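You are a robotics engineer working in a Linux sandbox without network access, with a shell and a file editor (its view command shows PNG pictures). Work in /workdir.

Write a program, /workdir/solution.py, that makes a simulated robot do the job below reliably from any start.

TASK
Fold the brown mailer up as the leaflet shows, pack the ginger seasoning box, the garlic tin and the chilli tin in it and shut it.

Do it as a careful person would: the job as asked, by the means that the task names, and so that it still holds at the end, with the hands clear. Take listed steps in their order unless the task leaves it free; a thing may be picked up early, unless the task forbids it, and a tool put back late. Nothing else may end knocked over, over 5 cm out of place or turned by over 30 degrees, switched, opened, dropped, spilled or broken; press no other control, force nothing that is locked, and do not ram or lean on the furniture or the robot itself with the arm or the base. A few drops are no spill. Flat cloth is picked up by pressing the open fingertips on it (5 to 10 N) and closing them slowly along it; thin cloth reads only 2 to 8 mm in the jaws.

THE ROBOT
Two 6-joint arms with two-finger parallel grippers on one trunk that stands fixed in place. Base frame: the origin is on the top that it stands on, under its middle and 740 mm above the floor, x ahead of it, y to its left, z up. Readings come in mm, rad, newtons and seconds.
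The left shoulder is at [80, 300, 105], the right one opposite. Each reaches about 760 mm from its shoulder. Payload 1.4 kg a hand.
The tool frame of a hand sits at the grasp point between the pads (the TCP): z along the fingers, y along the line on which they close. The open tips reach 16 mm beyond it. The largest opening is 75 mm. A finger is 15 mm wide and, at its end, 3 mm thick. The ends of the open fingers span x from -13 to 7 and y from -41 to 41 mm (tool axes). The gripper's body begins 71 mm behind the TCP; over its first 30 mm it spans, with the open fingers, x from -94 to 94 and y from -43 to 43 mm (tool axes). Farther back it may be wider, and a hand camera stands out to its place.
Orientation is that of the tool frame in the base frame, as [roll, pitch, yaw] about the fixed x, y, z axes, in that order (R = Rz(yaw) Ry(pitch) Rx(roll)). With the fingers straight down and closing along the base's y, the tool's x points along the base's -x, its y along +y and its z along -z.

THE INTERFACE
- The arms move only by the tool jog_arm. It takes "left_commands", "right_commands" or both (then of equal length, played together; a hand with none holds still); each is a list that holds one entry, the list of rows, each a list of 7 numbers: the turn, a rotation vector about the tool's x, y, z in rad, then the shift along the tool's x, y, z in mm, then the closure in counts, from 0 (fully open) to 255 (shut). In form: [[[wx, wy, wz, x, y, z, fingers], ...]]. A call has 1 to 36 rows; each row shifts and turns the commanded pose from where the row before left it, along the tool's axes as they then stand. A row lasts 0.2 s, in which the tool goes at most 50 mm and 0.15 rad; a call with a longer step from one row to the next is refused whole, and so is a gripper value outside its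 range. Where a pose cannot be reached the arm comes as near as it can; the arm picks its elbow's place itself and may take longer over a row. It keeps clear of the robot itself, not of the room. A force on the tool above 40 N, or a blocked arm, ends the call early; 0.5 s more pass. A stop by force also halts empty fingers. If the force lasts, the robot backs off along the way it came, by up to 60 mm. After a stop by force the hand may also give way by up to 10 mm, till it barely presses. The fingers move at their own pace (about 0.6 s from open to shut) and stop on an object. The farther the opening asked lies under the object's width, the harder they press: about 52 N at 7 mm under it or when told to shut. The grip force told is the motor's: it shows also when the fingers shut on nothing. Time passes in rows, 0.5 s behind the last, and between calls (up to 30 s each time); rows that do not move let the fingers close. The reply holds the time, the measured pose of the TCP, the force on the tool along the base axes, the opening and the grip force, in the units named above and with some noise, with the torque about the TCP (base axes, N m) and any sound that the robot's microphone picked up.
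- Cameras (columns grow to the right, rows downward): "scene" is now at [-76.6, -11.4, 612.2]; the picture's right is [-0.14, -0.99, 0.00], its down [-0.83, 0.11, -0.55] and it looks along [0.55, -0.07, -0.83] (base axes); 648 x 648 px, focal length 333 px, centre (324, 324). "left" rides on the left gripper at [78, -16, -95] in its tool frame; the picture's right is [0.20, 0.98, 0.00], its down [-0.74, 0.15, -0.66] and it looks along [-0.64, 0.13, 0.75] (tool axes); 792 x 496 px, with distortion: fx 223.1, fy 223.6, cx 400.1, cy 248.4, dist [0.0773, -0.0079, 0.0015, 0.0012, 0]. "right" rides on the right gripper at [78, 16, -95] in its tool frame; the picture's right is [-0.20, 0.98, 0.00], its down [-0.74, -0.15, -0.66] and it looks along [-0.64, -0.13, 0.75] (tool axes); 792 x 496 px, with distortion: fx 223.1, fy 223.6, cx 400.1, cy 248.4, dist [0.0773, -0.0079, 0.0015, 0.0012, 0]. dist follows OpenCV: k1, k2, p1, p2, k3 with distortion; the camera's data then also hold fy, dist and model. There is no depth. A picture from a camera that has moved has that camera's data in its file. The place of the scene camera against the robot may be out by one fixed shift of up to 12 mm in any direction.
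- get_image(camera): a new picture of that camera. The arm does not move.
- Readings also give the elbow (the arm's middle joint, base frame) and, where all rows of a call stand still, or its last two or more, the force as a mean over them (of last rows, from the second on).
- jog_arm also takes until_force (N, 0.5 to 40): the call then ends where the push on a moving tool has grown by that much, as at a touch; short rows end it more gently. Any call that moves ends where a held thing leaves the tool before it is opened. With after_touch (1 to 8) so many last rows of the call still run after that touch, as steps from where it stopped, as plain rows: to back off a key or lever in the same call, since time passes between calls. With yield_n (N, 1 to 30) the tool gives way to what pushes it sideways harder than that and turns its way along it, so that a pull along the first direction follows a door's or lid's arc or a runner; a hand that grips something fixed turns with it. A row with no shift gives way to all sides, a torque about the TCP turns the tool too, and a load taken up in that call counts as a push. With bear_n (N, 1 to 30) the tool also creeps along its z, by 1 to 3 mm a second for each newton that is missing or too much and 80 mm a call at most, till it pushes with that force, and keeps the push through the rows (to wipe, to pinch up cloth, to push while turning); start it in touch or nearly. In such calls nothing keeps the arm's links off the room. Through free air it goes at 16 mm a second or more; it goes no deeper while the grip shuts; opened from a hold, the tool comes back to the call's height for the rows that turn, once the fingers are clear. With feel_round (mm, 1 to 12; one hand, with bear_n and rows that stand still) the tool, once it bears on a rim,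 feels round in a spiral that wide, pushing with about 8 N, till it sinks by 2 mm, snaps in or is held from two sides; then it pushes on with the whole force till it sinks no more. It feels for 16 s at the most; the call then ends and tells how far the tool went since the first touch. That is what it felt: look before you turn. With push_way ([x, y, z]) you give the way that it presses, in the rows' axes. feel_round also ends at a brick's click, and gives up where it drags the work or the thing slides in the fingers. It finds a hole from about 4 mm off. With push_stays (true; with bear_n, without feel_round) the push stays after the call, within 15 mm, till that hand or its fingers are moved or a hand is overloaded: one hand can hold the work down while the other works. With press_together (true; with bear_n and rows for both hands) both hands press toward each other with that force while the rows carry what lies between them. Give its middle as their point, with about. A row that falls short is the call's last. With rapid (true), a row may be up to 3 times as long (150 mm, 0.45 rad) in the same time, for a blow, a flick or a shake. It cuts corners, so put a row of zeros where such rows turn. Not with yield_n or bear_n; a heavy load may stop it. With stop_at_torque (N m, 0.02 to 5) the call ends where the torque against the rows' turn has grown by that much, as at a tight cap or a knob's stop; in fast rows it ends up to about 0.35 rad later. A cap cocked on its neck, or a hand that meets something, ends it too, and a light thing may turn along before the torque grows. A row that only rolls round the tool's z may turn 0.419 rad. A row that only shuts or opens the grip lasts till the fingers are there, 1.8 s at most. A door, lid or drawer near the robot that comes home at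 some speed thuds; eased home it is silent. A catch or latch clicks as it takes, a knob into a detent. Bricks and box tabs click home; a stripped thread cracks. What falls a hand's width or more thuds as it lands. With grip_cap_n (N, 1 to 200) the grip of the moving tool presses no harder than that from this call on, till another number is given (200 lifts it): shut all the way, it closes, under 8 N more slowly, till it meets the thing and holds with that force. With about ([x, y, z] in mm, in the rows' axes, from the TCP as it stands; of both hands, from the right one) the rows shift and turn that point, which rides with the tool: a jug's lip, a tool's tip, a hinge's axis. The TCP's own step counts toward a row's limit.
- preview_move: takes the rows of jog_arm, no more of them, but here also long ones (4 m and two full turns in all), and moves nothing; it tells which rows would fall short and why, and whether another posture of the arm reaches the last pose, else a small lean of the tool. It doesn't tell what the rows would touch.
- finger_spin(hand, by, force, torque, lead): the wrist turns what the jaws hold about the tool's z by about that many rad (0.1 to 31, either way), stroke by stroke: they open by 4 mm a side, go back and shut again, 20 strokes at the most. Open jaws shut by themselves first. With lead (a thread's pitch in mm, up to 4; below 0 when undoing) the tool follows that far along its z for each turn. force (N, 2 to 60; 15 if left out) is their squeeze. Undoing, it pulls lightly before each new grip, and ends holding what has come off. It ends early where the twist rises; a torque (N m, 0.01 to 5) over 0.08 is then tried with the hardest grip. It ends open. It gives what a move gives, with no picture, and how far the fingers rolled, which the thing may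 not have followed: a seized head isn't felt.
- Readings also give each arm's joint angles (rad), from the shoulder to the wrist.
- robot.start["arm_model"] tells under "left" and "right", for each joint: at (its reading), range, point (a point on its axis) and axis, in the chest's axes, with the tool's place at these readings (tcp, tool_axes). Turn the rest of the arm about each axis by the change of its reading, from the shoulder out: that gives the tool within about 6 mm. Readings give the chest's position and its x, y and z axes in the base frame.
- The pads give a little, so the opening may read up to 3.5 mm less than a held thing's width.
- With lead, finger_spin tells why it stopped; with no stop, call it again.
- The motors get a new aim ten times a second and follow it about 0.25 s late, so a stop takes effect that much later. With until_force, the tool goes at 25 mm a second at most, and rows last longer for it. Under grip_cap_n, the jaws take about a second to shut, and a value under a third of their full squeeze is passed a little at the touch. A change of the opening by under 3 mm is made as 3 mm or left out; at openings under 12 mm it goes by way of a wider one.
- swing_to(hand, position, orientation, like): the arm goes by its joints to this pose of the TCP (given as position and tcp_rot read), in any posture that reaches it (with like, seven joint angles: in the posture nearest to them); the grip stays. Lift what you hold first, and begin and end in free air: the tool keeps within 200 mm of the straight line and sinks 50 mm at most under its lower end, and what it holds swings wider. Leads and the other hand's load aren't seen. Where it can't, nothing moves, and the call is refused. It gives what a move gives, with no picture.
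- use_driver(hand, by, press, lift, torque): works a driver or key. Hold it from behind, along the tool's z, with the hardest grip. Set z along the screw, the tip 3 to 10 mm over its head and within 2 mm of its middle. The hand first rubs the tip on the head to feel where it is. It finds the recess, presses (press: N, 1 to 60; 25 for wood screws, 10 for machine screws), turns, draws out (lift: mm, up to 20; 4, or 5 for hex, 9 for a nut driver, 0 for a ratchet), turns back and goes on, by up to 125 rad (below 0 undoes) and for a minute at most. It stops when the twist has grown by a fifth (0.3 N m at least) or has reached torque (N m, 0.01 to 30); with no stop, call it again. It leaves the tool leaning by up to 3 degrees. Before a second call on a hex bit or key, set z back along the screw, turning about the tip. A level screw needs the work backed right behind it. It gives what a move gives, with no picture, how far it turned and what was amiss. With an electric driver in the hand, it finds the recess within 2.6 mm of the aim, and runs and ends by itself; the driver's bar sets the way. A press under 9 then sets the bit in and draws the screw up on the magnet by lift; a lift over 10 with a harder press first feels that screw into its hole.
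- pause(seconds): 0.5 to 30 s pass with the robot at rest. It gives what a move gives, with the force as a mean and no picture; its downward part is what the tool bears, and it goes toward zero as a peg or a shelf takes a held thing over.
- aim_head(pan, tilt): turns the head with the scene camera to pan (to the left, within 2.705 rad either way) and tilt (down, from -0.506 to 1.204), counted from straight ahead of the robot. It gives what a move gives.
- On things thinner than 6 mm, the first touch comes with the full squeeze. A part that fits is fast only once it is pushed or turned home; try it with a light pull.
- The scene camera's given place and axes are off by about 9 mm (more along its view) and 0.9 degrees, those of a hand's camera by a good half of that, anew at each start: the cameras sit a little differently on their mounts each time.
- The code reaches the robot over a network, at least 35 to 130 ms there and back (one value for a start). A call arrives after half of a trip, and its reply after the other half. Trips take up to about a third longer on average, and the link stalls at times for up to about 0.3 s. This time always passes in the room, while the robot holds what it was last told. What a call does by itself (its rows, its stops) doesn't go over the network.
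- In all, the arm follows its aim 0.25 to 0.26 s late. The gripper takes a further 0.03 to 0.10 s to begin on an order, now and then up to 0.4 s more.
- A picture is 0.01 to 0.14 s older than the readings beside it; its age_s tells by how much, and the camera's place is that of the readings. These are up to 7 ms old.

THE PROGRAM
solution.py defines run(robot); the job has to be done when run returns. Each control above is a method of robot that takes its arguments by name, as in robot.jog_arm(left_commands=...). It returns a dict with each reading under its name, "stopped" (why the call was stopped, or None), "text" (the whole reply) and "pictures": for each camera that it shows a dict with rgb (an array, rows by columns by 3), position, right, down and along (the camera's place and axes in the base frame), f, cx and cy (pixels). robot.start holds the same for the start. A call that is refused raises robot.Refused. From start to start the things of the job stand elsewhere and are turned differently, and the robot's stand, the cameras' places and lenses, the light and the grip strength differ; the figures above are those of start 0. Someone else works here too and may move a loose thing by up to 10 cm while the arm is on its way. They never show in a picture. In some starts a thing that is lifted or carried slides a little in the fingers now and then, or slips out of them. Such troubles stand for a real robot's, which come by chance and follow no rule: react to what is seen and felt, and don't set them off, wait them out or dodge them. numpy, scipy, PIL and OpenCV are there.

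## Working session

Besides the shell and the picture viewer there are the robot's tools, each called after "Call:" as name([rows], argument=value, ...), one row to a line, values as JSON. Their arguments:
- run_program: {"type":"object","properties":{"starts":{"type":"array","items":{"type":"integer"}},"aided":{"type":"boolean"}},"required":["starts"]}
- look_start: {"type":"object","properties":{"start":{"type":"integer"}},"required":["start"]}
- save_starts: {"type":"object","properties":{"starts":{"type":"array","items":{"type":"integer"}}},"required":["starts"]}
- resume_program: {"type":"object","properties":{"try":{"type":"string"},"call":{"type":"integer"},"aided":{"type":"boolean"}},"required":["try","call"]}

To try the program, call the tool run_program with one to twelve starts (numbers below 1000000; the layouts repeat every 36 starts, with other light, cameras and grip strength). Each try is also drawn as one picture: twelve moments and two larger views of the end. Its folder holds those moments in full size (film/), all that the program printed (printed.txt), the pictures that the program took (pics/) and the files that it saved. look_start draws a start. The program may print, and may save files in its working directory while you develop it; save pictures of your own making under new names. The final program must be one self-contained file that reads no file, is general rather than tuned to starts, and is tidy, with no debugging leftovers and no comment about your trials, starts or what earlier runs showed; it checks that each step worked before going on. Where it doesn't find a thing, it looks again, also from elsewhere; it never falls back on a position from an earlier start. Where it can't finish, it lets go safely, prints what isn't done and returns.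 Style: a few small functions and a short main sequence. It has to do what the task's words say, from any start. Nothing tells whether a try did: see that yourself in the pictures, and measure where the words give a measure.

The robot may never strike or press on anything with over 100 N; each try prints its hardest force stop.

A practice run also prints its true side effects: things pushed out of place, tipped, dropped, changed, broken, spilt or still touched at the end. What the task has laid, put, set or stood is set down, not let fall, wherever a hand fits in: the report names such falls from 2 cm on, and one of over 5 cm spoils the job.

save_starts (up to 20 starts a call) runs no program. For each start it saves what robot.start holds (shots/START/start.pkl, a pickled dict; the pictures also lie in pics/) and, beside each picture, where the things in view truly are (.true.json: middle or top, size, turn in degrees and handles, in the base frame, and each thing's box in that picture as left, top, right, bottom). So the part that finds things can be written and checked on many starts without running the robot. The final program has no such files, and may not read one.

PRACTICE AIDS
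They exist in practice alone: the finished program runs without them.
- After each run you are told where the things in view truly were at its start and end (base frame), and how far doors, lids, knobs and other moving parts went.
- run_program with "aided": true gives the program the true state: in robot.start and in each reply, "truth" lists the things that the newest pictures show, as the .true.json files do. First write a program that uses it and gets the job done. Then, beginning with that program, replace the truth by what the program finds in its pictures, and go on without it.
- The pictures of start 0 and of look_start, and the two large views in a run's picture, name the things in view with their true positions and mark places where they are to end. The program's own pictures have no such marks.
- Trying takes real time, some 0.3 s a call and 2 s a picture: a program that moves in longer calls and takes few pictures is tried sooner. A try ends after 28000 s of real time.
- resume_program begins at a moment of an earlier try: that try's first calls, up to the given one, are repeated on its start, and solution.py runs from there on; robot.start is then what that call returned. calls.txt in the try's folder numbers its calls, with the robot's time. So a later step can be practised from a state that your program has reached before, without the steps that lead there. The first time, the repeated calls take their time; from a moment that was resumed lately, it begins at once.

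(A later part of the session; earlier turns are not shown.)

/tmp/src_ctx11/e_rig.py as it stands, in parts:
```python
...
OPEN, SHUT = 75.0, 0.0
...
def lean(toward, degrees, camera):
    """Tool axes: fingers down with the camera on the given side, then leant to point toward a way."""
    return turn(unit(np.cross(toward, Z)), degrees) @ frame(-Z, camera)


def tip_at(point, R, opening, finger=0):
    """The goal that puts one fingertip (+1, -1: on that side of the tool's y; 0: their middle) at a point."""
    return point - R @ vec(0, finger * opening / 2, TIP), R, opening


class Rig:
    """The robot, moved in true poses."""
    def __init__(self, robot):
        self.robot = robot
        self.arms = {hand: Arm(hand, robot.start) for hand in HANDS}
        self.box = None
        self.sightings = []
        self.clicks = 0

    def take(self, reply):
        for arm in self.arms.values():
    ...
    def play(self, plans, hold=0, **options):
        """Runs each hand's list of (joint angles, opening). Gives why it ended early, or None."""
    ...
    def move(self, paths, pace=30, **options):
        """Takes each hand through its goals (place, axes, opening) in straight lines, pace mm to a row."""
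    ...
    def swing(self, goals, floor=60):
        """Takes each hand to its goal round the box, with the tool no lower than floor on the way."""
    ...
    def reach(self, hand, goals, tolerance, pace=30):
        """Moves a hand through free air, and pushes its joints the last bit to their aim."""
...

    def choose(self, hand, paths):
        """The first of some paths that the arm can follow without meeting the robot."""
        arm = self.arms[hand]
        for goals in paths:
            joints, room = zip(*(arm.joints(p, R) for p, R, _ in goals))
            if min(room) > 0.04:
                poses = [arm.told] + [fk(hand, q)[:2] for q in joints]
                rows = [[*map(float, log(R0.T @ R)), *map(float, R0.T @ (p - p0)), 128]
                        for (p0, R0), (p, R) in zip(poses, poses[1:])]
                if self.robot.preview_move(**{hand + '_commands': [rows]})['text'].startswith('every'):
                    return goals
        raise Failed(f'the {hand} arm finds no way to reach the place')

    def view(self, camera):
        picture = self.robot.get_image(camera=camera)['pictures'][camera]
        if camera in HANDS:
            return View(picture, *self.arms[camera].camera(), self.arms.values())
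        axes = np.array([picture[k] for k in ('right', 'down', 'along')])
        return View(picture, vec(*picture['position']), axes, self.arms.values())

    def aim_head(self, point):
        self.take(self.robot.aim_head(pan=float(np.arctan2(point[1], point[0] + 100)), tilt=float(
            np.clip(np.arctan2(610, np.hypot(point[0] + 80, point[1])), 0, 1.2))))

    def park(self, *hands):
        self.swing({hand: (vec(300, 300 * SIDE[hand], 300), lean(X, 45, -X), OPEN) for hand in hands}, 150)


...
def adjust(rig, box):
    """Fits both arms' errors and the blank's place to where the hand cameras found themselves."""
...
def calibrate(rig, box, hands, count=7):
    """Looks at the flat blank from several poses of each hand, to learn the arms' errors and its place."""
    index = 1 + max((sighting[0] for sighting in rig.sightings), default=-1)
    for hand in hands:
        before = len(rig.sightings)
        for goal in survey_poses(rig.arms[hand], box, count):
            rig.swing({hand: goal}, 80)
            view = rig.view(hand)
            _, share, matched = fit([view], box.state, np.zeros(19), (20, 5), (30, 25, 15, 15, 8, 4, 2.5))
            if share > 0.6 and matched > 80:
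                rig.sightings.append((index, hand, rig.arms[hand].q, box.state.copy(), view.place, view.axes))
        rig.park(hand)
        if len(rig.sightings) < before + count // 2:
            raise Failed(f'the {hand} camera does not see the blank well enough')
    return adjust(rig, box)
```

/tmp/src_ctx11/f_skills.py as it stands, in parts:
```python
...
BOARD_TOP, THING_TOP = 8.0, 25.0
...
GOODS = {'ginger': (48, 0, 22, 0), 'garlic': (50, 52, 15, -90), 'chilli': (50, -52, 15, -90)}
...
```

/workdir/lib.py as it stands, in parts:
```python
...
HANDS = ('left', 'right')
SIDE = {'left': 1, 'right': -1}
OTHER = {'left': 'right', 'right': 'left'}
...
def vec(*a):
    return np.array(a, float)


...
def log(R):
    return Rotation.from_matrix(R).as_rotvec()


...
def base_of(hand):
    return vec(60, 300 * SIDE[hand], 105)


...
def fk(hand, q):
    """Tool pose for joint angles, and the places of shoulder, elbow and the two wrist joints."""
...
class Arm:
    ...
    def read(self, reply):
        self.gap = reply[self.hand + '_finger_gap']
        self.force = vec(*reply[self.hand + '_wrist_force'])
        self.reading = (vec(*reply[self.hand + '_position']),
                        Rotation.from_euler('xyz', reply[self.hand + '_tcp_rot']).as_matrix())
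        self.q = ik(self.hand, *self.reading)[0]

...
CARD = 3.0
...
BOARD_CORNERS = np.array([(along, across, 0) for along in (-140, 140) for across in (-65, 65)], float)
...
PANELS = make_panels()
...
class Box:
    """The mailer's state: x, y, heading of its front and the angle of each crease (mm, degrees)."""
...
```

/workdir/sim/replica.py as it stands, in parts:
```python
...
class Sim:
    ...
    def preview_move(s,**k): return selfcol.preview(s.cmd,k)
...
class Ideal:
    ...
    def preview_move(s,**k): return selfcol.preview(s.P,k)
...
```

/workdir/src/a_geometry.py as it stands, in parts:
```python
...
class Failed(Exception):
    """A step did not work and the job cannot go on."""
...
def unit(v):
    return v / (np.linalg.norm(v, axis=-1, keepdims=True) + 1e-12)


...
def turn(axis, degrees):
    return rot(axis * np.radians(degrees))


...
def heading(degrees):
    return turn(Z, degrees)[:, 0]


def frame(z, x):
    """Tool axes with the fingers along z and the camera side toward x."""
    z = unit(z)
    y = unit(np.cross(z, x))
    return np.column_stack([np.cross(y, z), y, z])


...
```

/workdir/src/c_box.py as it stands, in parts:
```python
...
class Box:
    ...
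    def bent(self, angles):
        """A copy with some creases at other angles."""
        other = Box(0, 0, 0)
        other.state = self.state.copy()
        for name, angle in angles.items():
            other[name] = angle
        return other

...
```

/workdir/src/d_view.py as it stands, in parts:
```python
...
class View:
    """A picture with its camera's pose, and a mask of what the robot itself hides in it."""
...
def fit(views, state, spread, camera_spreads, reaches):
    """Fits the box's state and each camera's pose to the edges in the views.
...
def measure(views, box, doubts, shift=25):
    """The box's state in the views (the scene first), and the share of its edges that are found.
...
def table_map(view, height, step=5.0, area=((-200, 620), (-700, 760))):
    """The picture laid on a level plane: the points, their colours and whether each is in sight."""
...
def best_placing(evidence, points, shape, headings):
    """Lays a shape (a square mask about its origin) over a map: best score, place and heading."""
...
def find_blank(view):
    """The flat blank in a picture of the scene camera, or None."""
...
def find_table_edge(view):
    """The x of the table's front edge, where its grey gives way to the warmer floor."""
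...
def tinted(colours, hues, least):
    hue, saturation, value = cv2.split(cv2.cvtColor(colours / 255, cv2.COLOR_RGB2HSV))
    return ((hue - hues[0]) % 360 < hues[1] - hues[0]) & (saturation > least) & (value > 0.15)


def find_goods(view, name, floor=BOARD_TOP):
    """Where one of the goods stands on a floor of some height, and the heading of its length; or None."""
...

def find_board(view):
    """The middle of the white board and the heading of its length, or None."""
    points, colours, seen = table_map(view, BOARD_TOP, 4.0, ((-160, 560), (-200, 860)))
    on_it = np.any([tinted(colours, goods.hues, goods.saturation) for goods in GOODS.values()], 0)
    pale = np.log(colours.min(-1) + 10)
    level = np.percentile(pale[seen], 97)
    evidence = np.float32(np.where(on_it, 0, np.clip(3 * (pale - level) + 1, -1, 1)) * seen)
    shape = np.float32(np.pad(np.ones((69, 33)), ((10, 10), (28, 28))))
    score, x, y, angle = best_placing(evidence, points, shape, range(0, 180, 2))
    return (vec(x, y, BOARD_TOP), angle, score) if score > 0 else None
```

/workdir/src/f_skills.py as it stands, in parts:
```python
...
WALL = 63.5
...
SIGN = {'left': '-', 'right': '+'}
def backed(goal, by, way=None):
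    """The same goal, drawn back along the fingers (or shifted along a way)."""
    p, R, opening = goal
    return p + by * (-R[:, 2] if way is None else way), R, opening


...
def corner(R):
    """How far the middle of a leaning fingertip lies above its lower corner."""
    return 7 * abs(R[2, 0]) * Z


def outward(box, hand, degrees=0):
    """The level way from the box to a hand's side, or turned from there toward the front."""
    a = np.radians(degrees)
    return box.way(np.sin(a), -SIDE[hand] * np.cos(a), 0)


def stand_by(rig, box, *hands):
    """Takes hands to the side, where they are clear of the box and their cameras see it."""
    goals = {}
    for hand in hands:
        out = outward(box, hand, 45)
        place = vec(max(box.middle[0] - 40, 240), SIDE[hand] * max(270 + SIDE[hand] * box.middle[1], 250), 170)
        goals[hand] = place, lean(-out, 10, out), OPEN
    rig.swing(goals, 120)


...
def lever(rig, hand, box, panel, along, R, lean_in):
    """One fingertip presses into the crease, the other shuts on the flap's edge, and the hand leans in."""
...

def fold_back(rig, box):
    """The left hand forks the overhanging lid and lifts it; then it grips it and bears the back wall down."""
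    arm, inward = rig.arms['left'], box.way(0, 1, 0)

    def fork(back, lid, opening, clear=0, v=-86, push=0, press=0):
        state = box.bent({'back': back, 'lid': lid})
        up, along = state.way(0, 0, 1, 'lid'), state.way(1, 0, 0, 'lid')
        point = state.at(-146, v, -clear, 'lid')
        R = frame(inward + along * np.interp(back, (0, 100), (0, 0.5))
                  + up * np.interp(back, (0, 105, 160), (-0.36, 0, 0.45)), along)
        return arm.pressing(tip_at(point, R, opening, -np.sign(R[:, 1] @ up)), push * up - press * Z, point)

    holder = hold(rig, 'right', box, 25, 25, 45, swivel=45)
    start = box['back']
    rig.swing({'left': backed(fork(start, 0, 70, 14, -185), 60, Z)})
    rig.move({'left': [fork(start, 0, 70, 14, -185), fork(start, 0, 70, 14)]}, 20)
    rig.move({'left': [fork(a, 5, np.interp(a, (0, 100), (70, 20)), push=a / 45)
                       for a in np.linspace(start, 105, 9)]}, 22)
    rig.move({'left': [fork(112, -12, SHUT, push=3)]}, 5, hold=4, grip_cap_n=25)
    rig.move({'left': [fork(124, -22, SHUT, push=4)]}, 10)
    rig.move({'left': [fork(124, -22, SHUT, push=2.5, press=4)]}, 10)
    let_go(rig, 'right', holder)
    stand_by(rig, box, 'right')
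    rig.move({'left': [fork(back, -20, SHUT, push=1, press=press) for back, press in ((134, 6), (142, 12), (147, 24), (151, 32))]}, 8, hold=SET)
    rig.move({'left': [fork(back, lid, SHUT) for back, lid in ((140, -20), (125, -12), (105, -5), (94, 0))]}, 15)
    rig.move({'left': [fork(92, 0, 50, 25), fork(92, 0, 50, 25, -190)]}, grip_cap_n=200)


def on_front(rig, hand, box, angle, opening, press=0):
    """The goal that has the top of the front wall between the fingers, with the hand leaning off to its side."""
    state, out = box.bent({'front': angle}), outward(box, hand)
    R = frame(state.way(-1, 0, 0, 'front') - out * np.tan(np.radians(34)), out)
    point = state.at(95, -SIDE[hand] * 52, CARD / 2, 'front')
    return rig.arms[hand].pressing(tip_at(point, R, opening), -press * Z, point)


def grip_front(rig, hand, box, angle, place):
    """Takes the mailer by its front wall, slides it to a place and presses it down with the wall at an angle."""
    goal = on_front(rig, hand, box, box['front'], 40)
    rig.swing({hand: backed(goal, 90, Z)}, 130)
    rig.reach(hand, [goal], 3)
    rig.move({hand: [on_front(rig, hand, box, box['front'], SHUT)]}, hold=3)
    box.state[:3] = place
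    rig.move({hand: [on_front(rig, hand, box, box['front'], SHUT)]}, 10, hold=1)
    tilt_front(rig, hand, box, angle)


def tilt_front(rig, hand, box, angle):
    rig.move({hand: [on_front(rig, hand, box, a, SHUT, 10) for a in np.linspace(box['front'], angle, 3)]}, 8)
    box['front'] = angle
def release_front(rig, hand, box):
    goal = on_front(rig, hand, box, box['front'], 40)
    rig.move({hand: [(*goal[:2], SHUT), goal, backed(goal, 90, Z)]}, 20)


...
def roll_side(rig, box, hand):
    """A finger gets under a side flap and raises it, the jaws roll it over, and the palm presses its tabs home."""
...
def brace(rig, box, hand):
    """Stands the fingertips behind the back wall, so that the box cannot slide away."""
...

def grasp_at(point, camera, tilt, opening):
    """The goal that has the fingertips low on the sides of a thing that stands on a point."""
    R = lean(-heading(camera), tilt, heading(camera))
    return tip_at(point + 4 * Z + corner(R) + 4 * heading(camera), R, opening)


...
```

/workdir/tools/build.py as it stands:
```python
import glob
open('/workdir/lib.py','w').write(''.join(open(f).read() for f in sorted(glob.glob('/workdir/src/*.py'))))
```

```bash
cd /workdir; python3 - <<'E'
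p='src/d_view.py'; s=open(p).read()
a=s.index('def find_board'); 
s=s[:a]+'''def find_board(view, near):
    """The middle of the white board near a point, and the heading of its length; or None."""
    points, colours, seen = table_map(view, BOARD_TOP, 4.0, near[:2, None] + (-300, 300))
    on_it = np.any([tinted(colours, goods.hues, goods.saturation) for goods in GOODS.values()], 0)
    pale = np.log(colours.min(-1) + 10)
    level = np.percentile(pale[seen & (np.linalg.norm(points - near, axis=-1) < 120)], 90) if seen.any() else 0
    evidence = np.float32(np.where(on_it, 0, np.clip(3 * (pale - level) + 1, -1, 1)) * seen)
    shape = np.float32(np.pad(np.ones((69, 33)), ((10, 10), (28, 28))))
    score, x, y, angle = best_placing(evidence, points, shape, range(0, 180, 2))
    return (vec(x, y, BOARD_TOP), angle) if score > 0.4 and np.hypot(*(near[:2] - (x, y))) < 170 else None


'''
open(p,'w').write(s)

p='src/e_rig.py'; s=open(p).read()
s=s.replace('''        self.sightings = []
        self.clicks = 0
''','''        self.sightings = []
        self.scene_error = np.zeros(3), np.eye(3)
        self.clicks = 0
''')
s=s.replace('''        axes = np.array([picture[k] for k in ('right', 'down', 'along')])
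        return View(picture, vec(*picture['position']), axes, self.arms.values())
''','''        shift, twist = self.scene_error
        axes = np.array([picture[k] for k in ('right', 'down', 'along')])
        return View(picture, picture['position'] + shift, twist @ axes, self.arms.values())
''')
s=s.replace('''    return adjust(rig, box)
''','''    if adjust(rig, box) > 2:
        raise Failed('the pictures of the blank do not agree')
    rig.scene_error = np.zeros(3), np.eye(3)
    view = rig.view('scene')
    place, axes = view.place, view.axes
    if fit([view], box.state, np.zeros(19), (9, 0.9), (20, 10, 6, 4, 3))[1] < 0.6:
        raise Failed('the blank is not where the hands saw it')
    rig.scene_error = view.place - place, view.axes @ axes.T


def look(rig, box, doubts, *hands):
    """Measures the mailer anew. The doubts give, for creases that were worked, the least, likely and most angle."""
    box.state = box.bent({name: likely for name, (_, likely, _) in doubts.items()}).state
    ranges, found = {name: (low, high) for name, (low, _, high) in doubts.items()}, []
    for shift in (25, 120):
        found.append(measure([rig.view(camera) for camera in ('scene', *hands)], box, ranges, shift))
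        if found[-1][1] > 0.75:
            break
    state, share = max(found, key=lambda f: f[1])
    if share < 0.5:
        raise Failed('the mailer does not look as it should')
    box.state = state
''')
open(p,'w').write(s)
E
grep -n "def lever" -A24 src/f_skills.py | head -5; cat sim/selfcol.py | head -60; cat runs/042_start20/log.txt | cut -c1-200 | head -60
```

```text
56:def lever(rig, hand, box, panel, along, R, lean_in):
57-    """One fingertip presses into the crease, the other shuts on the flap's edge, and the hand leans in."""
58-    arm, (_, point, flat, _) = rig.arms[hand], PANELS[panel]
59-    way = box.way(*flat)
60-    pivot = box.at(*(point - 2 * flat)[:2] + along * abs(flat[1::-1]), CARD)
"""fitted self-collision model (offline stand-in for preview_move)"""
import sys,pickle; sys.path.insert(0,'/workdir')
from lib import *
_x=pickle.load(open('/workdir/cal/selfc.pkl','rb')); _H=_x[:32].reshape(8,4); _y=_x[32:36]
def _balls(h,p,R):
    q=ik(h,p,R)[0]; M=np.diag([1,SIDE[h],1]); J=np.array(fk(h,q)[2])@M; p=p@M; R=M@R@M
    link=unit(J[3]-J[2]); up=np.cross(link,unit(np.cross(Z,J[2]-J[0])))
    return np.r_[p+_H[:,:3]@R.T,[J[2],J[3]+up*_y[1],J[1]*.33+J[2]*.67,J[1]*.67+J[2]*.33,J[1]]],np.r_[_H[:,3],_y[0],_y[2],_y[3],_y[3],_y[3]],J
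def _seg(C,a,b):
    d=b-a; t=np.clip((C-a)@d/(d@d),0,1); return np.linalg.norm(C-a-t[:,None]*d,axis=-1)
def body_gap(h,p,R):
    C,r,J=_balls(h,p,R); bx,bh,br,m0,mh,m1,mr,ur,fx,fr=_x[36:]
    return min((_seg(C[:10],vec(bx,300,-50),vec(bx,300,bh))-r[:10]-br).min(),(_seg(C,vec(m0,0,mh),vec(m1,0,400))-r-mr).min(),(_seg(C[:8],J[0],J[1])-r[:8]-ur).min(),(np.linalg.norm(C-vec(fx,0,0),axis=-1)-r-fr).min())
def hand_gap(L,Rr):
    A,r,_=_balls('left',*L); B,_,_=_balls('right',*Rr); B=B*(1,-1,1)
    return (np.linalg.norm(A[:,None]-B,axis=-1)-r[:,None]-r).min()
def preview(P,k,margin=5):
    P={h:tuple(P[h][:2]) for h in HANDS}
    for h in HANDS:
        for row in k.get(h+'_commands',[[]])[0]:
            p,R=P[h]; P[h]=(p+R@row[3:6],R@rot(row[:3]))
            if body_gap(h,*P[h])<margin or hand_gap(P['left'],P['right'])<margin: return dict(text='short')
    return dict(text='every row')
#147 lever L(241,274,155) e(-1,-1,1) F(0,1,1) g74 R(242,-262,154) e(0,0,0) F(2,2,0) g73  | T(266,8,2)179 fr?62 in+=10 in-=11
#148 back R(212,-48,110) e(0,0,0) F(1,1,1) g0  | T(266,8,2)179 fr=62 in+=10 in-=11
#149 back R(241,-19,12) e(-1,0,-1) F(0,0,1) g0  | T(266,8,2)179 fr=62 in+=10 in-=11
#150 back R(238,-25,-2) e(20,30,23) F(-5,-7,26) g0  | T(266,8,2)179 fr=61 in+=10 in-=11
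#151 back L(415,181,76) e(0,2,-3) F(2,2,0) g70  | T(266,8,2)179 fr=61 in+=10 in-=11
#152 back L(409,81,18) e(-4,1,-1) F(2,1,-2) g70  | T(266,8,2)179 fr=61 in+?10 in-?11 wi-=4
#153 back L(290,93,82) e(6,1,1) F(4,2,1) g21  | T(267,8,2)179 fr=61 ba=108 li=4 in+?10 in-?11 wi-=4
#154 back L(304,94,85) e(15,2,1) F(2,-2,1) g2  | T(267,9,2)179 fr=61 ba=105 li=-3 in+?10 in-?11 wi-=-2
#155 back L(292,93,81) e(19,0,4) F(0,7,8) g2  | T(267,9,2)179 fr=61 ba=113 li=-8 in+?10 in-?11 wi-=-7
#156 back L(291,94,80) e(15,-4,9) F(-2,8,12) g2  | T(267,9,2)179 fr=61 ba=115 li=-10 in+?10 in-?11 wi-=-8
#157 back R(243,-19,11) e(1,-1,0) F(-1,-1,0) g0  | T(266,7,2)179 fr=61 ba=115 li=-10 in+?10 in-?11 wi-=-8
#158 back R(207,-51,130) e(1,2,2) F(0,1,-1) g0  | T(263,6,2)178 fr?61 ba=112 li=-7 in+?10 in-=11 wi-=-8
#159 back R(242,-261,155) e(0,0,0) F(0,0,0) g75  | T(263,5,2)179 fr=61 ba=112 li=-7 in+?10 in-=11 wi-=-8
#161 back L(242,95,34) e(38,-50,47) F(1,-5,15) g4  | T(259,4,2)177 fr=61 ba=157 li=-23 in+=10 be-=-58 in-=11 wi-=-22
#162 back L(322,94,88) e(2,2,-2) F(-2,-1,-1) g2  | T(284,3,3)186 t1 fr=61 ba=99 li=-6 in+=10 be-=-29 in-=11 wi-=-4
#163 back L(326,195,90) e(2,0,-1) F(-1,-2,-1) g50  | T(283,3,2)186 fr?61 ba?99 li=-6 in+=10 be-=-29 in-=11 wi-=-6
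#164 back L(242,273,155) e(0,-1,1) F(0,0,-2) g74  | T(283,3,2)186 fr?61 ba?99 li?-6 in+=10 be-=-29 in-=11 wi-=-6
#167 back R(246,-266,154) e(0,0,-1) F(-1,0,0) g75  | T(283,3,2)186 fr?61 ba?99 li?-6 in+=10 be-=-29 in-=11 wi-=-6
#169 t=376 MARK back | T(283,3,2)186 fr?61 ba?99 li?-6 in+=10 be-=-29 in-=11 wi-=-6
#170 grip L(204,45,125) e(1,1,0) F(1,-1,0) g40  | T(283,3,2)186 fr=61 ba=91 li=-6 in+=10 be-=-29 in-=11 wi-=-6
#171 grip L(205,47,35) e(1,2,0) F(-1,0,1) g40  | T(283,3,2)186 fr=61 ba=91 li=-6 in+=10 be-=-29 in-=11 wi-=-6
#172 grip L(205,46,35) e(1,2,0) F(-1,0,2) g2  | T(284,3,2)186 fr=60 ba=90 li=-6 in+=10 be-=-29 in-=11 wi-=-6
#173 grip L(216,46,37) e(13,-17,12) F(-2,-1,13) g2  | T(286,1,2)187 fr=77 ba=89 li=-6 in+=10 be-=-29 in-=11 wi-=-6
#176 fe R(214,-143,94) e(-1,-1,-1) F(1,2,1) g0  | T(286,1,2)186 fr=77 ba=89 li?-6 in+=10 be-=-29 in-=11 wi-?-6
#178 fe R(245,-75,32) e(1,-3,0) F(0,-1,1) g27  | T(290,4,2)189 fr=77 ba=88 li?-6 fe+=152 be+=-29 in+=10 be-=-29 in-?11 wi-?-6
#179 fe R(264,-107,116) e(2,2,1) F(0,0,-1) g61  | T(290,4,2)188 fr=77 ba=88 li?-6 fe+=89 be+=-29 in+?10 be-=-29 in-?11 wi-?-6
#180 fe R(249,-269,154) e(0,0,0) F(0,-1,-1) g75  | T(290,4,2)188 fr=77 ba=88 li=-7 fe+=89 be+?-29 in+=10 be-=-29 in-=11 wi-=-6
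#184 be R(417,-158,52) e(1,0,-1) F(-3,0,0) g0  | T(290,4,2)188 fr=77 ba=88 li?-7 fe+?89 be+=-29 in+=10 be-=-29 in-=11 wi-?-6
#186 be R(330,-54,17) e(-3,0,-2) F(-2,0,1) g0  | T(290,4,2)188 fr=77 ba=79 li=-7 fe+=89 be+=142 in+=10 be-?-29 in-?11 wi-?-6
#187 be R(343,-181,56) e(4,-2,-1) F(-2,1,0) g0  | T(290,4,2)188 fr=77 ba=78 li?-7 fe+=89 be+=83 in+=10 be-=-29 in-?11 wi-?-6
#188 be R(253,-266,154) e(1,-1,0) F(0,0,-2) g75  | T(290,4,2)188 fr=77 ba=78 li=-7 fe+=89 be+=83 in+=10 be-=-29 in-=11 wi-=-6
#190 t=428 MARK earsright | T(290,4,2)188 fr=77 ba=78 li=-7 fe+=89 be+=83 in+=10 be-=-29 in-=11 wi-=-6
#191 be L(223,41,131) e(4,-3,2) F(1,-1,-2) g40  | T(295,4,2)187 fr=64 ba=80 li=-7 fe+=89 be+?83 in+=10 be-=-26 in-=11 wi-=-6
#192 be L(254,270,153) e(1,0,-1) F(-1,1,-1) g75  | T(295,4,2)187 fr?64 ba?80 li?-7 fe+=89 be+=83 in+=10 be-=-26 in-=11 wi-=-6
#195 grip R(230,-59,126) e(0,-1,0) F(0,0,1) g40  | T(295,4,2)187 fr=64 ba=80 li=-7 fe+=89 be+=83 in+?10 be-?-26 in-=11 wi-=-6
#196 grip R(230,-60,36) e(0,-1,0) F(-1,-1,1) g40  | T(295,4,2)187 fr=64 ba=80 li=-7 fe+=89 be+=83 in+=10 be-?-26 in-=11 wi-?-6
#197 grip R(231,-60,36) e(0,-1,0) F(0,0,0) g2  | T(295,4,2)187 fr=64 ba=80 li=-7 fe+=89 be+=83 in+=10 be-?-26 in-=11 wi-?-6
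#198 grip R(239,-59,36) e(11,14,11) F(-3,-3,13) g2  | T(296,5,2)187 fr=77 ba=80 li=-7 fe+=89 be+=83 in+=10 be-?-26 in-=11 wi-?-6
#201 fe L(190,122,95) e(-1,0,1) F(0,-2,0) g0  | T(296,5,2)187 fr=78 ba=80 li?-7 fe+=89 be+=83 in+=10 be-?-26 in-=11 wi-?-6
#203 fe L(238,63,32) e(1,2,0) F(0,2,0) g27  | T(300,3,2)185 fr=78 ba=80 li?-7 fe+=89 be+=83 in+?10 fe-=154 be-=-26 in-=11 wi-?-6
#204 fe L(247,99,116) e(2,-3,1) F(0,-1,-1) g58  | T(300,3,2)185 fr=78 ba=80 li?-7 fe+=89 be+=83 in+=10 fe-=90 be-?-26 in-?11 wi-=-6
#205 fe L(259,271,155) e(0,-1,0) F(-2,1,-1) g75  | T(300,4,2)185 fr=78 ba=80 li=-7 fe+=89 be+=83 in+=10 fe-=90 be-?-26 in-=11 wi-?-6
#209 be L(383,192,47) e(0,1,-1) F(0,0,2) g0  | T(300,4,2)185 fr=78 ba=80 li?-7 fe+=89 be+=83 in+?10 fe-?90 be-=-26 in-=11 wi-=-6
#211 be L(327,67,21) e(-3,-1,-2) F(-3,0,1) g0  | T(300,4,2)185 fr=78 ba=76 li=-7 fe+=89 be+=83 in+?10 fe-=90 be-=144 in-?11 wi-=-6
#212 be L(311,191,60) e(5,1,0) F(-2,-1,0) g0  | T(300,4,2)185 fr=78 ba?76 li?-7 fe+=89 be+=83 in+?10 fe-=90 be-=84 in-=11 wi-=-6
#213 be L(262,270,155) e(-1,-1,1) F(0,1,-1) g75  | T(300,4,2)185 fr=78 ba=74 li=-7 fe+=89 be+=83 in+=10 fe-=90 be-?84 in-=11 wi-?-6
#215 t=484 MARK earsleft | T(300,4,2)185 fr=78 ba=74 li=-7 fe+=89 be+=83 in+=10 fe-=90 be-?84 in-=11 wi-?-6
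#217 raise L(397,210,113) e(0,1,-1) F(-3,-1,-1) g0  | T(300,4,2)185 fr=78 ba=74 li?-7 fe+=89 be+=83 in+=10 fe-=90 be-=84 in-=11 wi-=-6
#218 raise L(349,105,105) e(6,0,-1) F(3,0,1) g0  | T(299,4,3)186 t1 fr=79 ba=92 fe+=89 be+=83 in+?10 fe-=90 be-=84 in-?11
#219 raise L(397,193,90) e(1,1,-1) F(-2,-1,0) g0  | T(299,4,2)186 fr=78 ba=92 li=-6 fe+=89 be+=83 in+?10 fe-?90 be-=84 in-=11 wi-=-6
#220 raise L(262,270,153) e(-1,-1,-1) F(0,-1,-1) g75  | T(299,5,2)186 fr=78 ba=92 li=-6 fe+=89 be+=83 in+=10 fe-=90 be-?84 in-=11 wi-?-6
#223 raise R(250,-55,38) e(7,12,8) F(-2,0,13) g2  | T(300,7,2)186 fr=89 ba=91 li=-6 fe+=89 be+=83 in+=10 fe-=90 be-?84 in-=11 wi-?-6
#224 t=499 MARK readyleft | T(300,7,2)186 fr=89 ba=91 li=-6 fe+=89 be+=83 in+=10 fe-=90 be-?84 in-=11 wi-?-6
#225 roll L(267,253,70) e(-1,0,0) F(0,0,1) g0  | T(300,7,2)186 fr=89 ba=91 li=-6 fe+=89 be+=83 in+?10 fe-?90 be-?84 in-=11 wi-?-6
#226 roll L(267,253,6) e(-2,-1,-1) F(0,0,1) g0  | T(300,7,2)186 fr=89 ba=91 li=-6 fe+=89 be+=83 in+?10 fe-?90 be-?84 in-=11 wi-?-6
#227 roll L(270,216,5) e(-3,0,-2) F(1,4,0) g0  | T(300,7,2)186 fr=89 ba=91 li?-6 fe+=89 be+=83 in+?10 fe-=90 be-=84 ou-=2 to-=4 in-=17 wi-?-6
#228 roll L(286,94,81) e(0,-1,0) F(-3,5,4) g57  | T(301,5,2)185 fr=89 ba?91 li?-6 fe+=89 be+=83 in+?10 fe-=90 be-=90 ou-=90 to-=9 in-=24 wi-=-12
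#230 roll L(287,86,28) e(0,-3,0) F(-1,-1,3) g37  | T(301,5,2)185 fr=89 ba=86 li?-6 fe+=89 be+=83 in+?10 fe-=89 be-=89 ou-=89 to-=17 in-=131 wi-=-9
#231 roll L(287,97,24) e(3,-3,2) F(-1,-1,12) g8  | T(301,5,2)185 fr=89 ba=87 li?-6 fe+=89 be+=83 in+?10 fe-=90 be-=90 ou-=90 to-=58 in-=122 wi-=-9
#232 roll L(289,94,27) e(2,-5,1) F(0,0,-2) g31  | T(301,5,2)185 fr=89 ba=87 li?-6 fe+=89 be+=83 in+?10 fe-=89 be-=89 ou-=89 to-=46 in-=114 wi-=-9
```

```bash
cd /workdir; python3 - <<'E'
p='src/f_skills.py'; s=open(p).read()
s=s.replace("goals[hand] = place, lean(-out, 10, out), OPEN","goals[hand] = place, lean(-out, 10, out), SHUT")
a=s.index('def lever('); b=s.index('def fold_back(')
s=s[:a]+'''def lever(rig, hand, box, panel, spots, leans):
    """One fingertip presses into the crease, the other shuts on the flap's edge, and the hand leans in."""
    arm, (_, point, flat, _) = rig.arms[hand], PANELS[panel]
    way, wide = box.way(*flat), min(WALL * np.cos(np.radians(box[panel])) + 10, OPEN)

    def on_pivot(stance, angle, opening, up=0):
        pivot, R, _ = stance
        return tip_at(pivot + up * Z, turn(np.cross(way, Z), angle) @ R, opening, -np.sign(R[:, 1] @ way))

    def pressing(angle, gap, opening):
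        return *arm.pressing(on_pivot(stance, angle, gap), -18 * Z, stance[0])[:2], opening

    stances = [(box.at(*(point - 2 * flat)[:2] + along * abs(flat[1::-1]), CARD), frame(-Z, side * np.cross(way, Z)), far)
               for far in leans for along in spots for side in (1, -1)]
    stance = next((s for s in stances if rig.can(hand, [on_pivot(s, -2, wide, 70), on_pivot(s, -2, wide),
                                                        on_pivot(s, s[2], wide)], 0.1)), None)
    if stance is None:
        raise Failed(f'the {hand} arm finds no way to the {panel} flap')
    rig.swing({hand: on_pivot(stance, -2, wide, 70)})
    rig.reach(hand, [on_pivot(stance, -2, wide, 4)], 1.5)
    rig.move({hand: [on_pivot(stance, -2, wide), pressing(-2, wide, wide)]}, 5)
    rig.play({hand: [(arm.aim, SHUT)]}, hold=4, grip_cap_n=22)
    gap = arm.gap
    far = stance[2] if gap > 15 else 20 * (panel == 'front')  # shut jaws have drawn the flap upright already
    rig.move({hand: [pressing(a, gap, SHUT) for a in np.linspace(0, far, 6)[1:]]}, 20)
    arm.opening = wide = min(gap + 12, OPEN)
    rig.move({hand: [on_pivot(stance, far, wide, 3), on_pivot(stance, far / 2, OPEN, 12), on_pivot(stance, 0, OPEN, 80)]},
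             grip_cap_n=200)


def carry(rig, hand, box, place):
    """Pinches the front wall, slides the blank to a place and turns it there as far as the wrist goes."""
    arm, wide = rig.arms[hand], WALL * np.cos(np.radians(box['front'])) + 20
    shift, spin = place[:2] - box.state[:2], (place[2] - box.state[2] + 45) % 360 - 45
    stages = [Box(*box.state[:3] + (*shift * min(i / 5, 1), spin * max(i - 5, 0) / 18)) for i in range(24)]

    def path(v, side, count):
        def at(stage, up, opening, u=55):
            R = frame(-Z, stage.way(0, side, 0))
            return tip_at(stage.at(u, v, 10.5 + up), R, opening, -np.sign(R[:, 1] @ stage.way(1, 0, 0)))

        end = stages[count - 1]
        return ([at(box, 70, wide, 50), at(box, 0, wide, 50), at(box, 0, SHUT)]
                + [at(stage, 5, SHUT) for stage in stages[:count]]
                + [at(end, 1, SHUT), at(end, 1, 30, 52), at(end, 20, 55, 50), at(end, 100, 60, 50)]), end

    options = (path(v, side, count) for count in range(24, 3, -2) for v in (-30, 30) for side in (1, -1))
    goals, end = next((option for option in options if rig.can(hand, option[0], 0.08)), (None, None))
    if goals is None:
        raise Failed(f'the {hand} arm finds no way to turn the blank')
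    rig.swing({hand: goals[0]})
    rig.reach(hand, goals[1:2], 3)
    rig.move({hand: goals[2:3]}, 15, hold=3)
    rig.move({hand: goals[3:-3]}, 25)
    rig.move({hand: goals[-3:]}, 20)
    box.state[:3] = end.state[:3]


'''+s[b:]
s=s.replace('''    box.state[:3] = place
    rig.move({hand: [on_front(rig, hand, box, box['front'], SHUT)]}, 10, hold=1)
    tilt_front(rig, hand, box, angle)


def tilt_front(rig, hand, box, angle):
''','''    slide_front(rig, hand, box, angle, place)


def slide_front(rig, hand, box, angle, place):
    box.state[:3] = place
    rig.move({hand: [on_front(rig, hand, box, box['front'], SHUT)]}, 10, hold=1)
    tilt_front(rig, hand, box, angle)


def tilt_front(rig, hand, box, angle):
''')
a=s.index('def grasp_at(')
s=s[:a]+'''LOOKOUTS = np.array([(240, 500, 0), (130, 590, 0), (270, 300, 0), (250, 80, 0), (300, 620, 0), (270, -150, 0)], float)


def homeward(point):
    """Headings for the left hand's camera side at a point, from the easiest on."""
    return np.degrees(np.arctan2(*(base_of('left') - point)[1::-1])) + vec(0, 40, -40, 80, -80, 110, -110)


def look_down(rig, point):
    """A picture that the left hand's camera takes from well above a point."""
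    goals = ([backed(tip_at(point, lean(-heading(side), tilt, heading(side)), OPEN), 180)]
             for tilt in (0, 15, 30) for side in homeward(point))
    rig.swing({'left': rig.choose('left', goals)[0]}, 120)
    return rig.view('left')


def seek(rig, name, last=None):
    """Looks for one of the goods: where it was last seen, then all over the table."""
    for point in ([] if last is None else [last]) + [None, *LOOKOUTS]:
        found = find_goods(rig.view('scene') if point is None else look_down(rig, point), name)
        if found:
            return found
    raise Failed(f'the {name} is not to be seen')


def seek_board(rig, near):
    for offset in (0, 0, 0), (40, -50, 0), (40, 50, 0):
        found = find_board(look_down(rig, near + offset), near)
        if found:
            return found
    raise Failed('the board is not to be seen')


def drag_board(rig, board, place):
    """The open fingertips press on the board on either side of its middle and draw it to a place."""
    arm, (middle, length) = rig.arms['left'], board

    def path(side):
        R = frame(-Z, heading(length + side))

        def at(point, up=0, press=0):
            return arm.pressing(tip_at(point + up * Z, R, OPEN), -press * Z, point)

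        beyond = place + 8 * unit(place - middle)
        return ([at(middle, 70), at(middle, 5), at(middle, press=9)]
                + [at(point, press=9) for point in np.linspace(middle, beyond, 5)[1:]] + [at(place, 4), at(place, 70)])

    goals = rig.choose('left', map(path, (0, 180, 90, -90, 45, -45, 135, -135)))
    rig.swing({'left': goals[0]})
    rig.reach('left', goals[1:2], 2, 15)
    rig.move({'left': goals[2:3]}, 5)
    rig.move({'left': goals[3:-2]}, 12)
    rig.move({'left': goals[-2:]}, 12)


def grasp_at(point, camera, tilt, opening):
    """The goal that has the fingertips low on the sides of a thing that stands on a point."""
    R = lean(-heading(camera), tilt, heading(camera))
    return tip_at(point + 4 * Z + corner(R) + 4 * heading(camera), R, opening)


def pick(rig, name, found, board):
    """The left hand looks at one of the goods from close by, and lifts it. Tells whether it holds it."""
    arm, goods = rig.arms['left'], GOODS[name]

    def path(point, length):
        sides = homeward(point)
        if goods.length > goods.width:
            sides = sorted((length, length + 180), key=lambda side: -np.cos(np.radians(side - sides[0])))
        goals = (grasp_at(point, side, goods.lean, OPEN) for side in sides)
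        return rig.choose('left', ([backed(goal, 70, Z), backed(goal, 22, Z), goal] for goal in goals))

    rig.swing({'left': path(*found)[0]})
    found = find_goods(rig.view('left'), name, floor_at(found[0], board))
    if not found:
        return False
    goals = path(*found)
    rig.swing({'left': goals[0]})
    rig.reach('left', goals[1:2], 1.5)
    rig.reach('left', goals[2:], 2, 12)
    rig.play({'left': [(arm.aim, SHUT)]}, hold=5, grip_cap_n=25)
    if abs(arm.gap - goods.width) > 6:
        rig.play({'left': [(arm.aim, OPEN)]}, hold=3, grip_cap_n=200)
    rig.move({'left': [backed(arm.goal, 28, Z)]}, 12)
    return abs(arm.gap - goods.width) < 6


def floor_at(point, board):
    """The height of what a thing stands on."""
    middle, length = board
    return BOARD_TOP * (abs((point - middle) @ turn(Z, length))[:2] < BOARD_CORNERS[-1, :2]).all()


def put(rig, box, name):
    """The left hand sets what it holds down in its place in the box. Tells whether it held it to the end."""
    arm, goods = rig.arms['left'], GOODS[name]
    goal = grasp_at(box.at(0, goods.place, CARD), box.state[2] + goods.side, goods.lean, SHUT)
    beside = backed(goal, 175 + goods.place, outward(box, 'left'))
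    rig.swing({'left': backed(beside, 35, Z)}, 50)
    rig.move({'left': [backed(beside, 78, Z), backed(goal, 78, Z)]}, 25)
    rig.reach('left', [backed(goal, 55, Z)], 2, 15)
    if arm.gap > goods.width - 6:
        rig.move({'left': [goal]}, 10, hold=1)
    held = abs(arm.gap - goods.width) < 6
    rig.move({'left': [(*arm.goal[:2], goods.width + 7)]}, hold=2, grip_cap_n=200)
    rig.move({'left': [backed(goal[:2] + (arm.opening,), 85, Z)]}, 15)
    return held

'''
open(p,'w').write(s)

p='src/e_rig.py'; s=open(p).read()
a=s.index('    def choose('); b=s.index('    def view(')
s=s[:a]+'''    def can(self, hand, goals, margin=0.04):
        """Whether the arm can take these poses without coming to a joint's end or meeting the robot."""
        arm = self.arms[hand]
        joints, room = zip(*(arm.joints(p, R) for p, R, _ in goals))
        if min(room) < margin:
            return False
        poses = [arm.told] + [fk(hand, q)[:2] for q in joints]
        rows = [[*map(float, log(R0.T @ R)), *map(float, R0.T @ (p - p0)), 128]
                for (p0, R0), (p, R) in zip(poses, poses[1:])]
        return self.robot.preview_move(**{hand + '_commands': [rows]})['text'].startswith('every')

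    def choose(self, hand, paths):
        """The first of some paths that the arm can follow."""
        for goals in paths:
            if self.can(hand, goals):
                return goals
        raise Failed(f'the {hand} arm finds no way to reach the place')

'''+s[b:]
open(p,'w').write(s)
E
cat > src/g_main.py <<'E'

# ---------------------------------------------------------------- the job

def work(rig, box, hand, skill, crease, likely, least, *others):
    """Lets a hand work on a crease until a look shows it folded far enough."""
    for _ in range(3):
        start = box[crease]
        skill(rig, box, hand)
        stand_by(rig, box, hand)
        look(rig, box, {crease: (min(start, 0) - 10, likely, likely + 25), **dict(others)}, hand)
        if box[crease] >= least:
            return
    raise Failed(f'the {crease} will not fold')


def get_ready(rig):
    """Finds the blank and learns the robot's errors on it."""
    rig.park(*HANDS)
    for aim in ((300, 0), (250, 200), (250, -200), (200, 0)):
        rig.aim_head(aim)
        box = rig.box = find_blank(rig.view('scene'))
        if box:
            rig.aim_head((300, 0))
            try:
                calibrate(rig, box, HANDS if box.state[1] < -40 else ['left'])
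                return box
            except Failed as why:
                print('Looking again:', why)
                rig.sightings = []
    raise Failed('the blank is not found')


def shift_board(rig, board, place):
    """Draws the board to a place, and gives where it then is."""
    for _ in range(4):
        if np.linalg.norm(board[0] - place) < 15:
            return board
        drag_board(rig, board, place)
        board = seek_board(rig, place)
    raise Failed('the board will not slide')


def make_room(rig, box, edge):
    """The place for folding, with the lid over the table's edge, and a place beside it for the board."""
    board = middle, length = seek_board(rig, seek(rig, 'garlic')[0])
    corners = middle + BOARD_CORNERS @ turn(Z, length).T
    place = vec(edge - 100, np.clip(corners[:, 1].min() - 270, np.clip(box.state[1], -70, 0), 0), 180)
    lacking = place[1] + 260 - corners[:, 1].min()
    aside = middle + (max(250 - middle[0], 0), lacking + 10, 0) if lacking > 0 else middle
    return place, board, aside


def lay_out(rig, box, place):
    """Raises the front wall, and takes the blank by it to the place for folding."""
    hand = 'left' if box.state[1] > -40 else 'right'
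    for _ in range(6):
        if box['front'] > 43:
            break
        lever(rig, hand, box, 'front', sorted((-45, 45), key=lambda v: box.at(56, v, 0)[0]), (45, 35))
        look(rig, box, {'front': (0, box['front'] + 18, 80)}, hand)
    else:
        raise Failed('the front wall will not rise')
    for _ in range(6):
        off = box.state[:3] - place
        if np.hypot(*off[:2]) < 14 and abs((off[2] + 180) % 360 - 180) < 4:
            break
        carry(rig, hand, box, place + (-5, 0, 0))
        look(rig, box, {'front': (30, box['front'], 80)}, hand)
    else:
        raise Failed('the blank does not get to the place for folding')
    box.state[2] %= 360
    rig.park(*HANDS)
    calibrate(rig, box, HANDS, 5)


def raise_walls(rig, box, place):
    """Raises the back wall and folds the four ears in."""
    for hand in HANDS:
        inner = 'inner' + SIGN[hand]
        work(rig, box, hand, lambda *_: lever(rig, hand, box, inner, (0, -15), (45, 35, 25)), inner, 20, 10)
    ears = [('back ear' + sign, (-45, -28, 5)) for sign in '+-']
    work(rig, box, 'left', lambda *_: fold_back(rig, box), 'back', 92, 78, ('lid', (-20, -6, 10)), *ears)
    for hand in ('right', 'left'):
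        grip_front(rig, OTHER[hand], box, 78, place)
        look(rig, box, {})
        work(rig, box, hand, fold_front_ear, 'front ear' + SIGN[hand], 89, 65)
        work(rig, box, hand, fold_back_ear, 'back ear' + SIGN[hand], 84, 62, ('back', (60, 77, 100)))
        if hand == 'right':
            let_front_go(rig, 'left', box, 64)


def let_front_go(rig, hand, box, likely):
    release_front(rig, hand, box)
    stand_by(rig, box, hand)
    look(rig, box, {'front': (likely - 20, likely, likely + 15)})


def roll_sides(rig, box, place):
    """Rolls both side walls over the ears, till their tabs click. The right hand holds the front wall already."""
    for hand in HANDS:
        if hand == 'right':
            grip_front(rig, 'left', box, 89, place)
        if box['back'] < 85:
            work(rig, box, hand, raise_back, 'back', 91, 84)
        tilt_front(rig, OTHER[hand], box, 89)
        look(rig, box, {})
        clicked, sign = roll_side(rig, box, hand), SIGN[hand]
        stand_by(rig, box, hand)
        box.state = box.bent({'top' + sign: 88, 'inner' + sign: 92, 'front ear' + sign: 90, 'back ear' + sign: 90}).state
        look(rig, box, {'outer' + sign: (0, 90, 100)}, hand)
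        if not clicked or box['outer' + sign] < 80:
            raise Failed(f'the {hand} side wall does not stay')
        let_front_go(rig, OTHER[hand], box, 88)


def pack(rig, box, board):
    for name in GOODS:
        last = board[0]
        for _ in range(4):
            found = seek(rig, name, last)
            last = found[0]
            if pick(rig, name, found, board) and put(rig, box, name):
                break
            rig.move({'left': [(*backed(rig.arms['left'].goal, 40, Z)[:2], OPEN)]}, grip_cap_n=200)
        else:
            raise Failed(f'the {name} cannot be packed')
        stand_by(rig, box, 'left')
        look(rig, box, {})


def shut(rig, box, place, last_place):
    """Folds the tuck flap and the wings, and shuts the lid with all three inside."""
    for hand in HANDS:
        grip_front(rig, OTHER[hand], box, 89, place * (1, 0, 1) - (0, 10 * SIDE[hand], 0))
        look(rig, box, {})
        if hand == 'left':
            work(rig, box, hand, fold_tuck, 'tuck', 71, 55)
        work(rig, box, hand, fold_wing, 'wing' + SIGN[hand], 96, 84)
        if hand == 'right':
            slide_front(rig, 'left', box, 89, last_place)
        let_front_go(rig, OTHER[hand], box, 89)
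    work(rig, box, 'left', lower_lid, 'lid', 42, 30, ('tuck', (40, 60, 85)))
    retreat = brace(rig, box, 'right')
    look(rig, box, {})
    work(rig, box, 'left', tuck_in, 'lid', 65, 55, ('tuck', (60, 104, 120)))
    rig.move({'right': retreat})
    stand_by(rig, box, 'right')
    work(rig, box, 'left', press_lid, 'lid', 88, 82)


def run(robot):
    rig = Rig(robot)
    try:
        box = get_ready(rig)
        edge = find_table_edge(rig.view('scene'))
        place, home, aside = make_room(rig, box, edge)
        board = shift_board(rig, home, aside)
        rig.park('left')
        lay_out(rig, box, place)
        place[0] = min(278, edge - 68)
        raise_walls(rig, box, place)
        roll_sides(rig, box, place)
        pack(rig, box, board)
        corners = home[0] + BOARD_CORNERS @ turn(Z, home[1]).T
        shut(rig, box, place, vec(place[0], min(corners[:, 1].min() - 105, 0), 180))
        if board is not home:
            shift_board(rig, seek_board(rig, board[0]), home[0])
        stand_by(rig, box, *HANDS)
        print('The mailer is folded, packed and shut.')
    except (Failed, robot.Refused) as why:
        print('Not done:', why)
E
python3 tools/build.py; python3 -c "import lib"
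```

```text
(no output)
```

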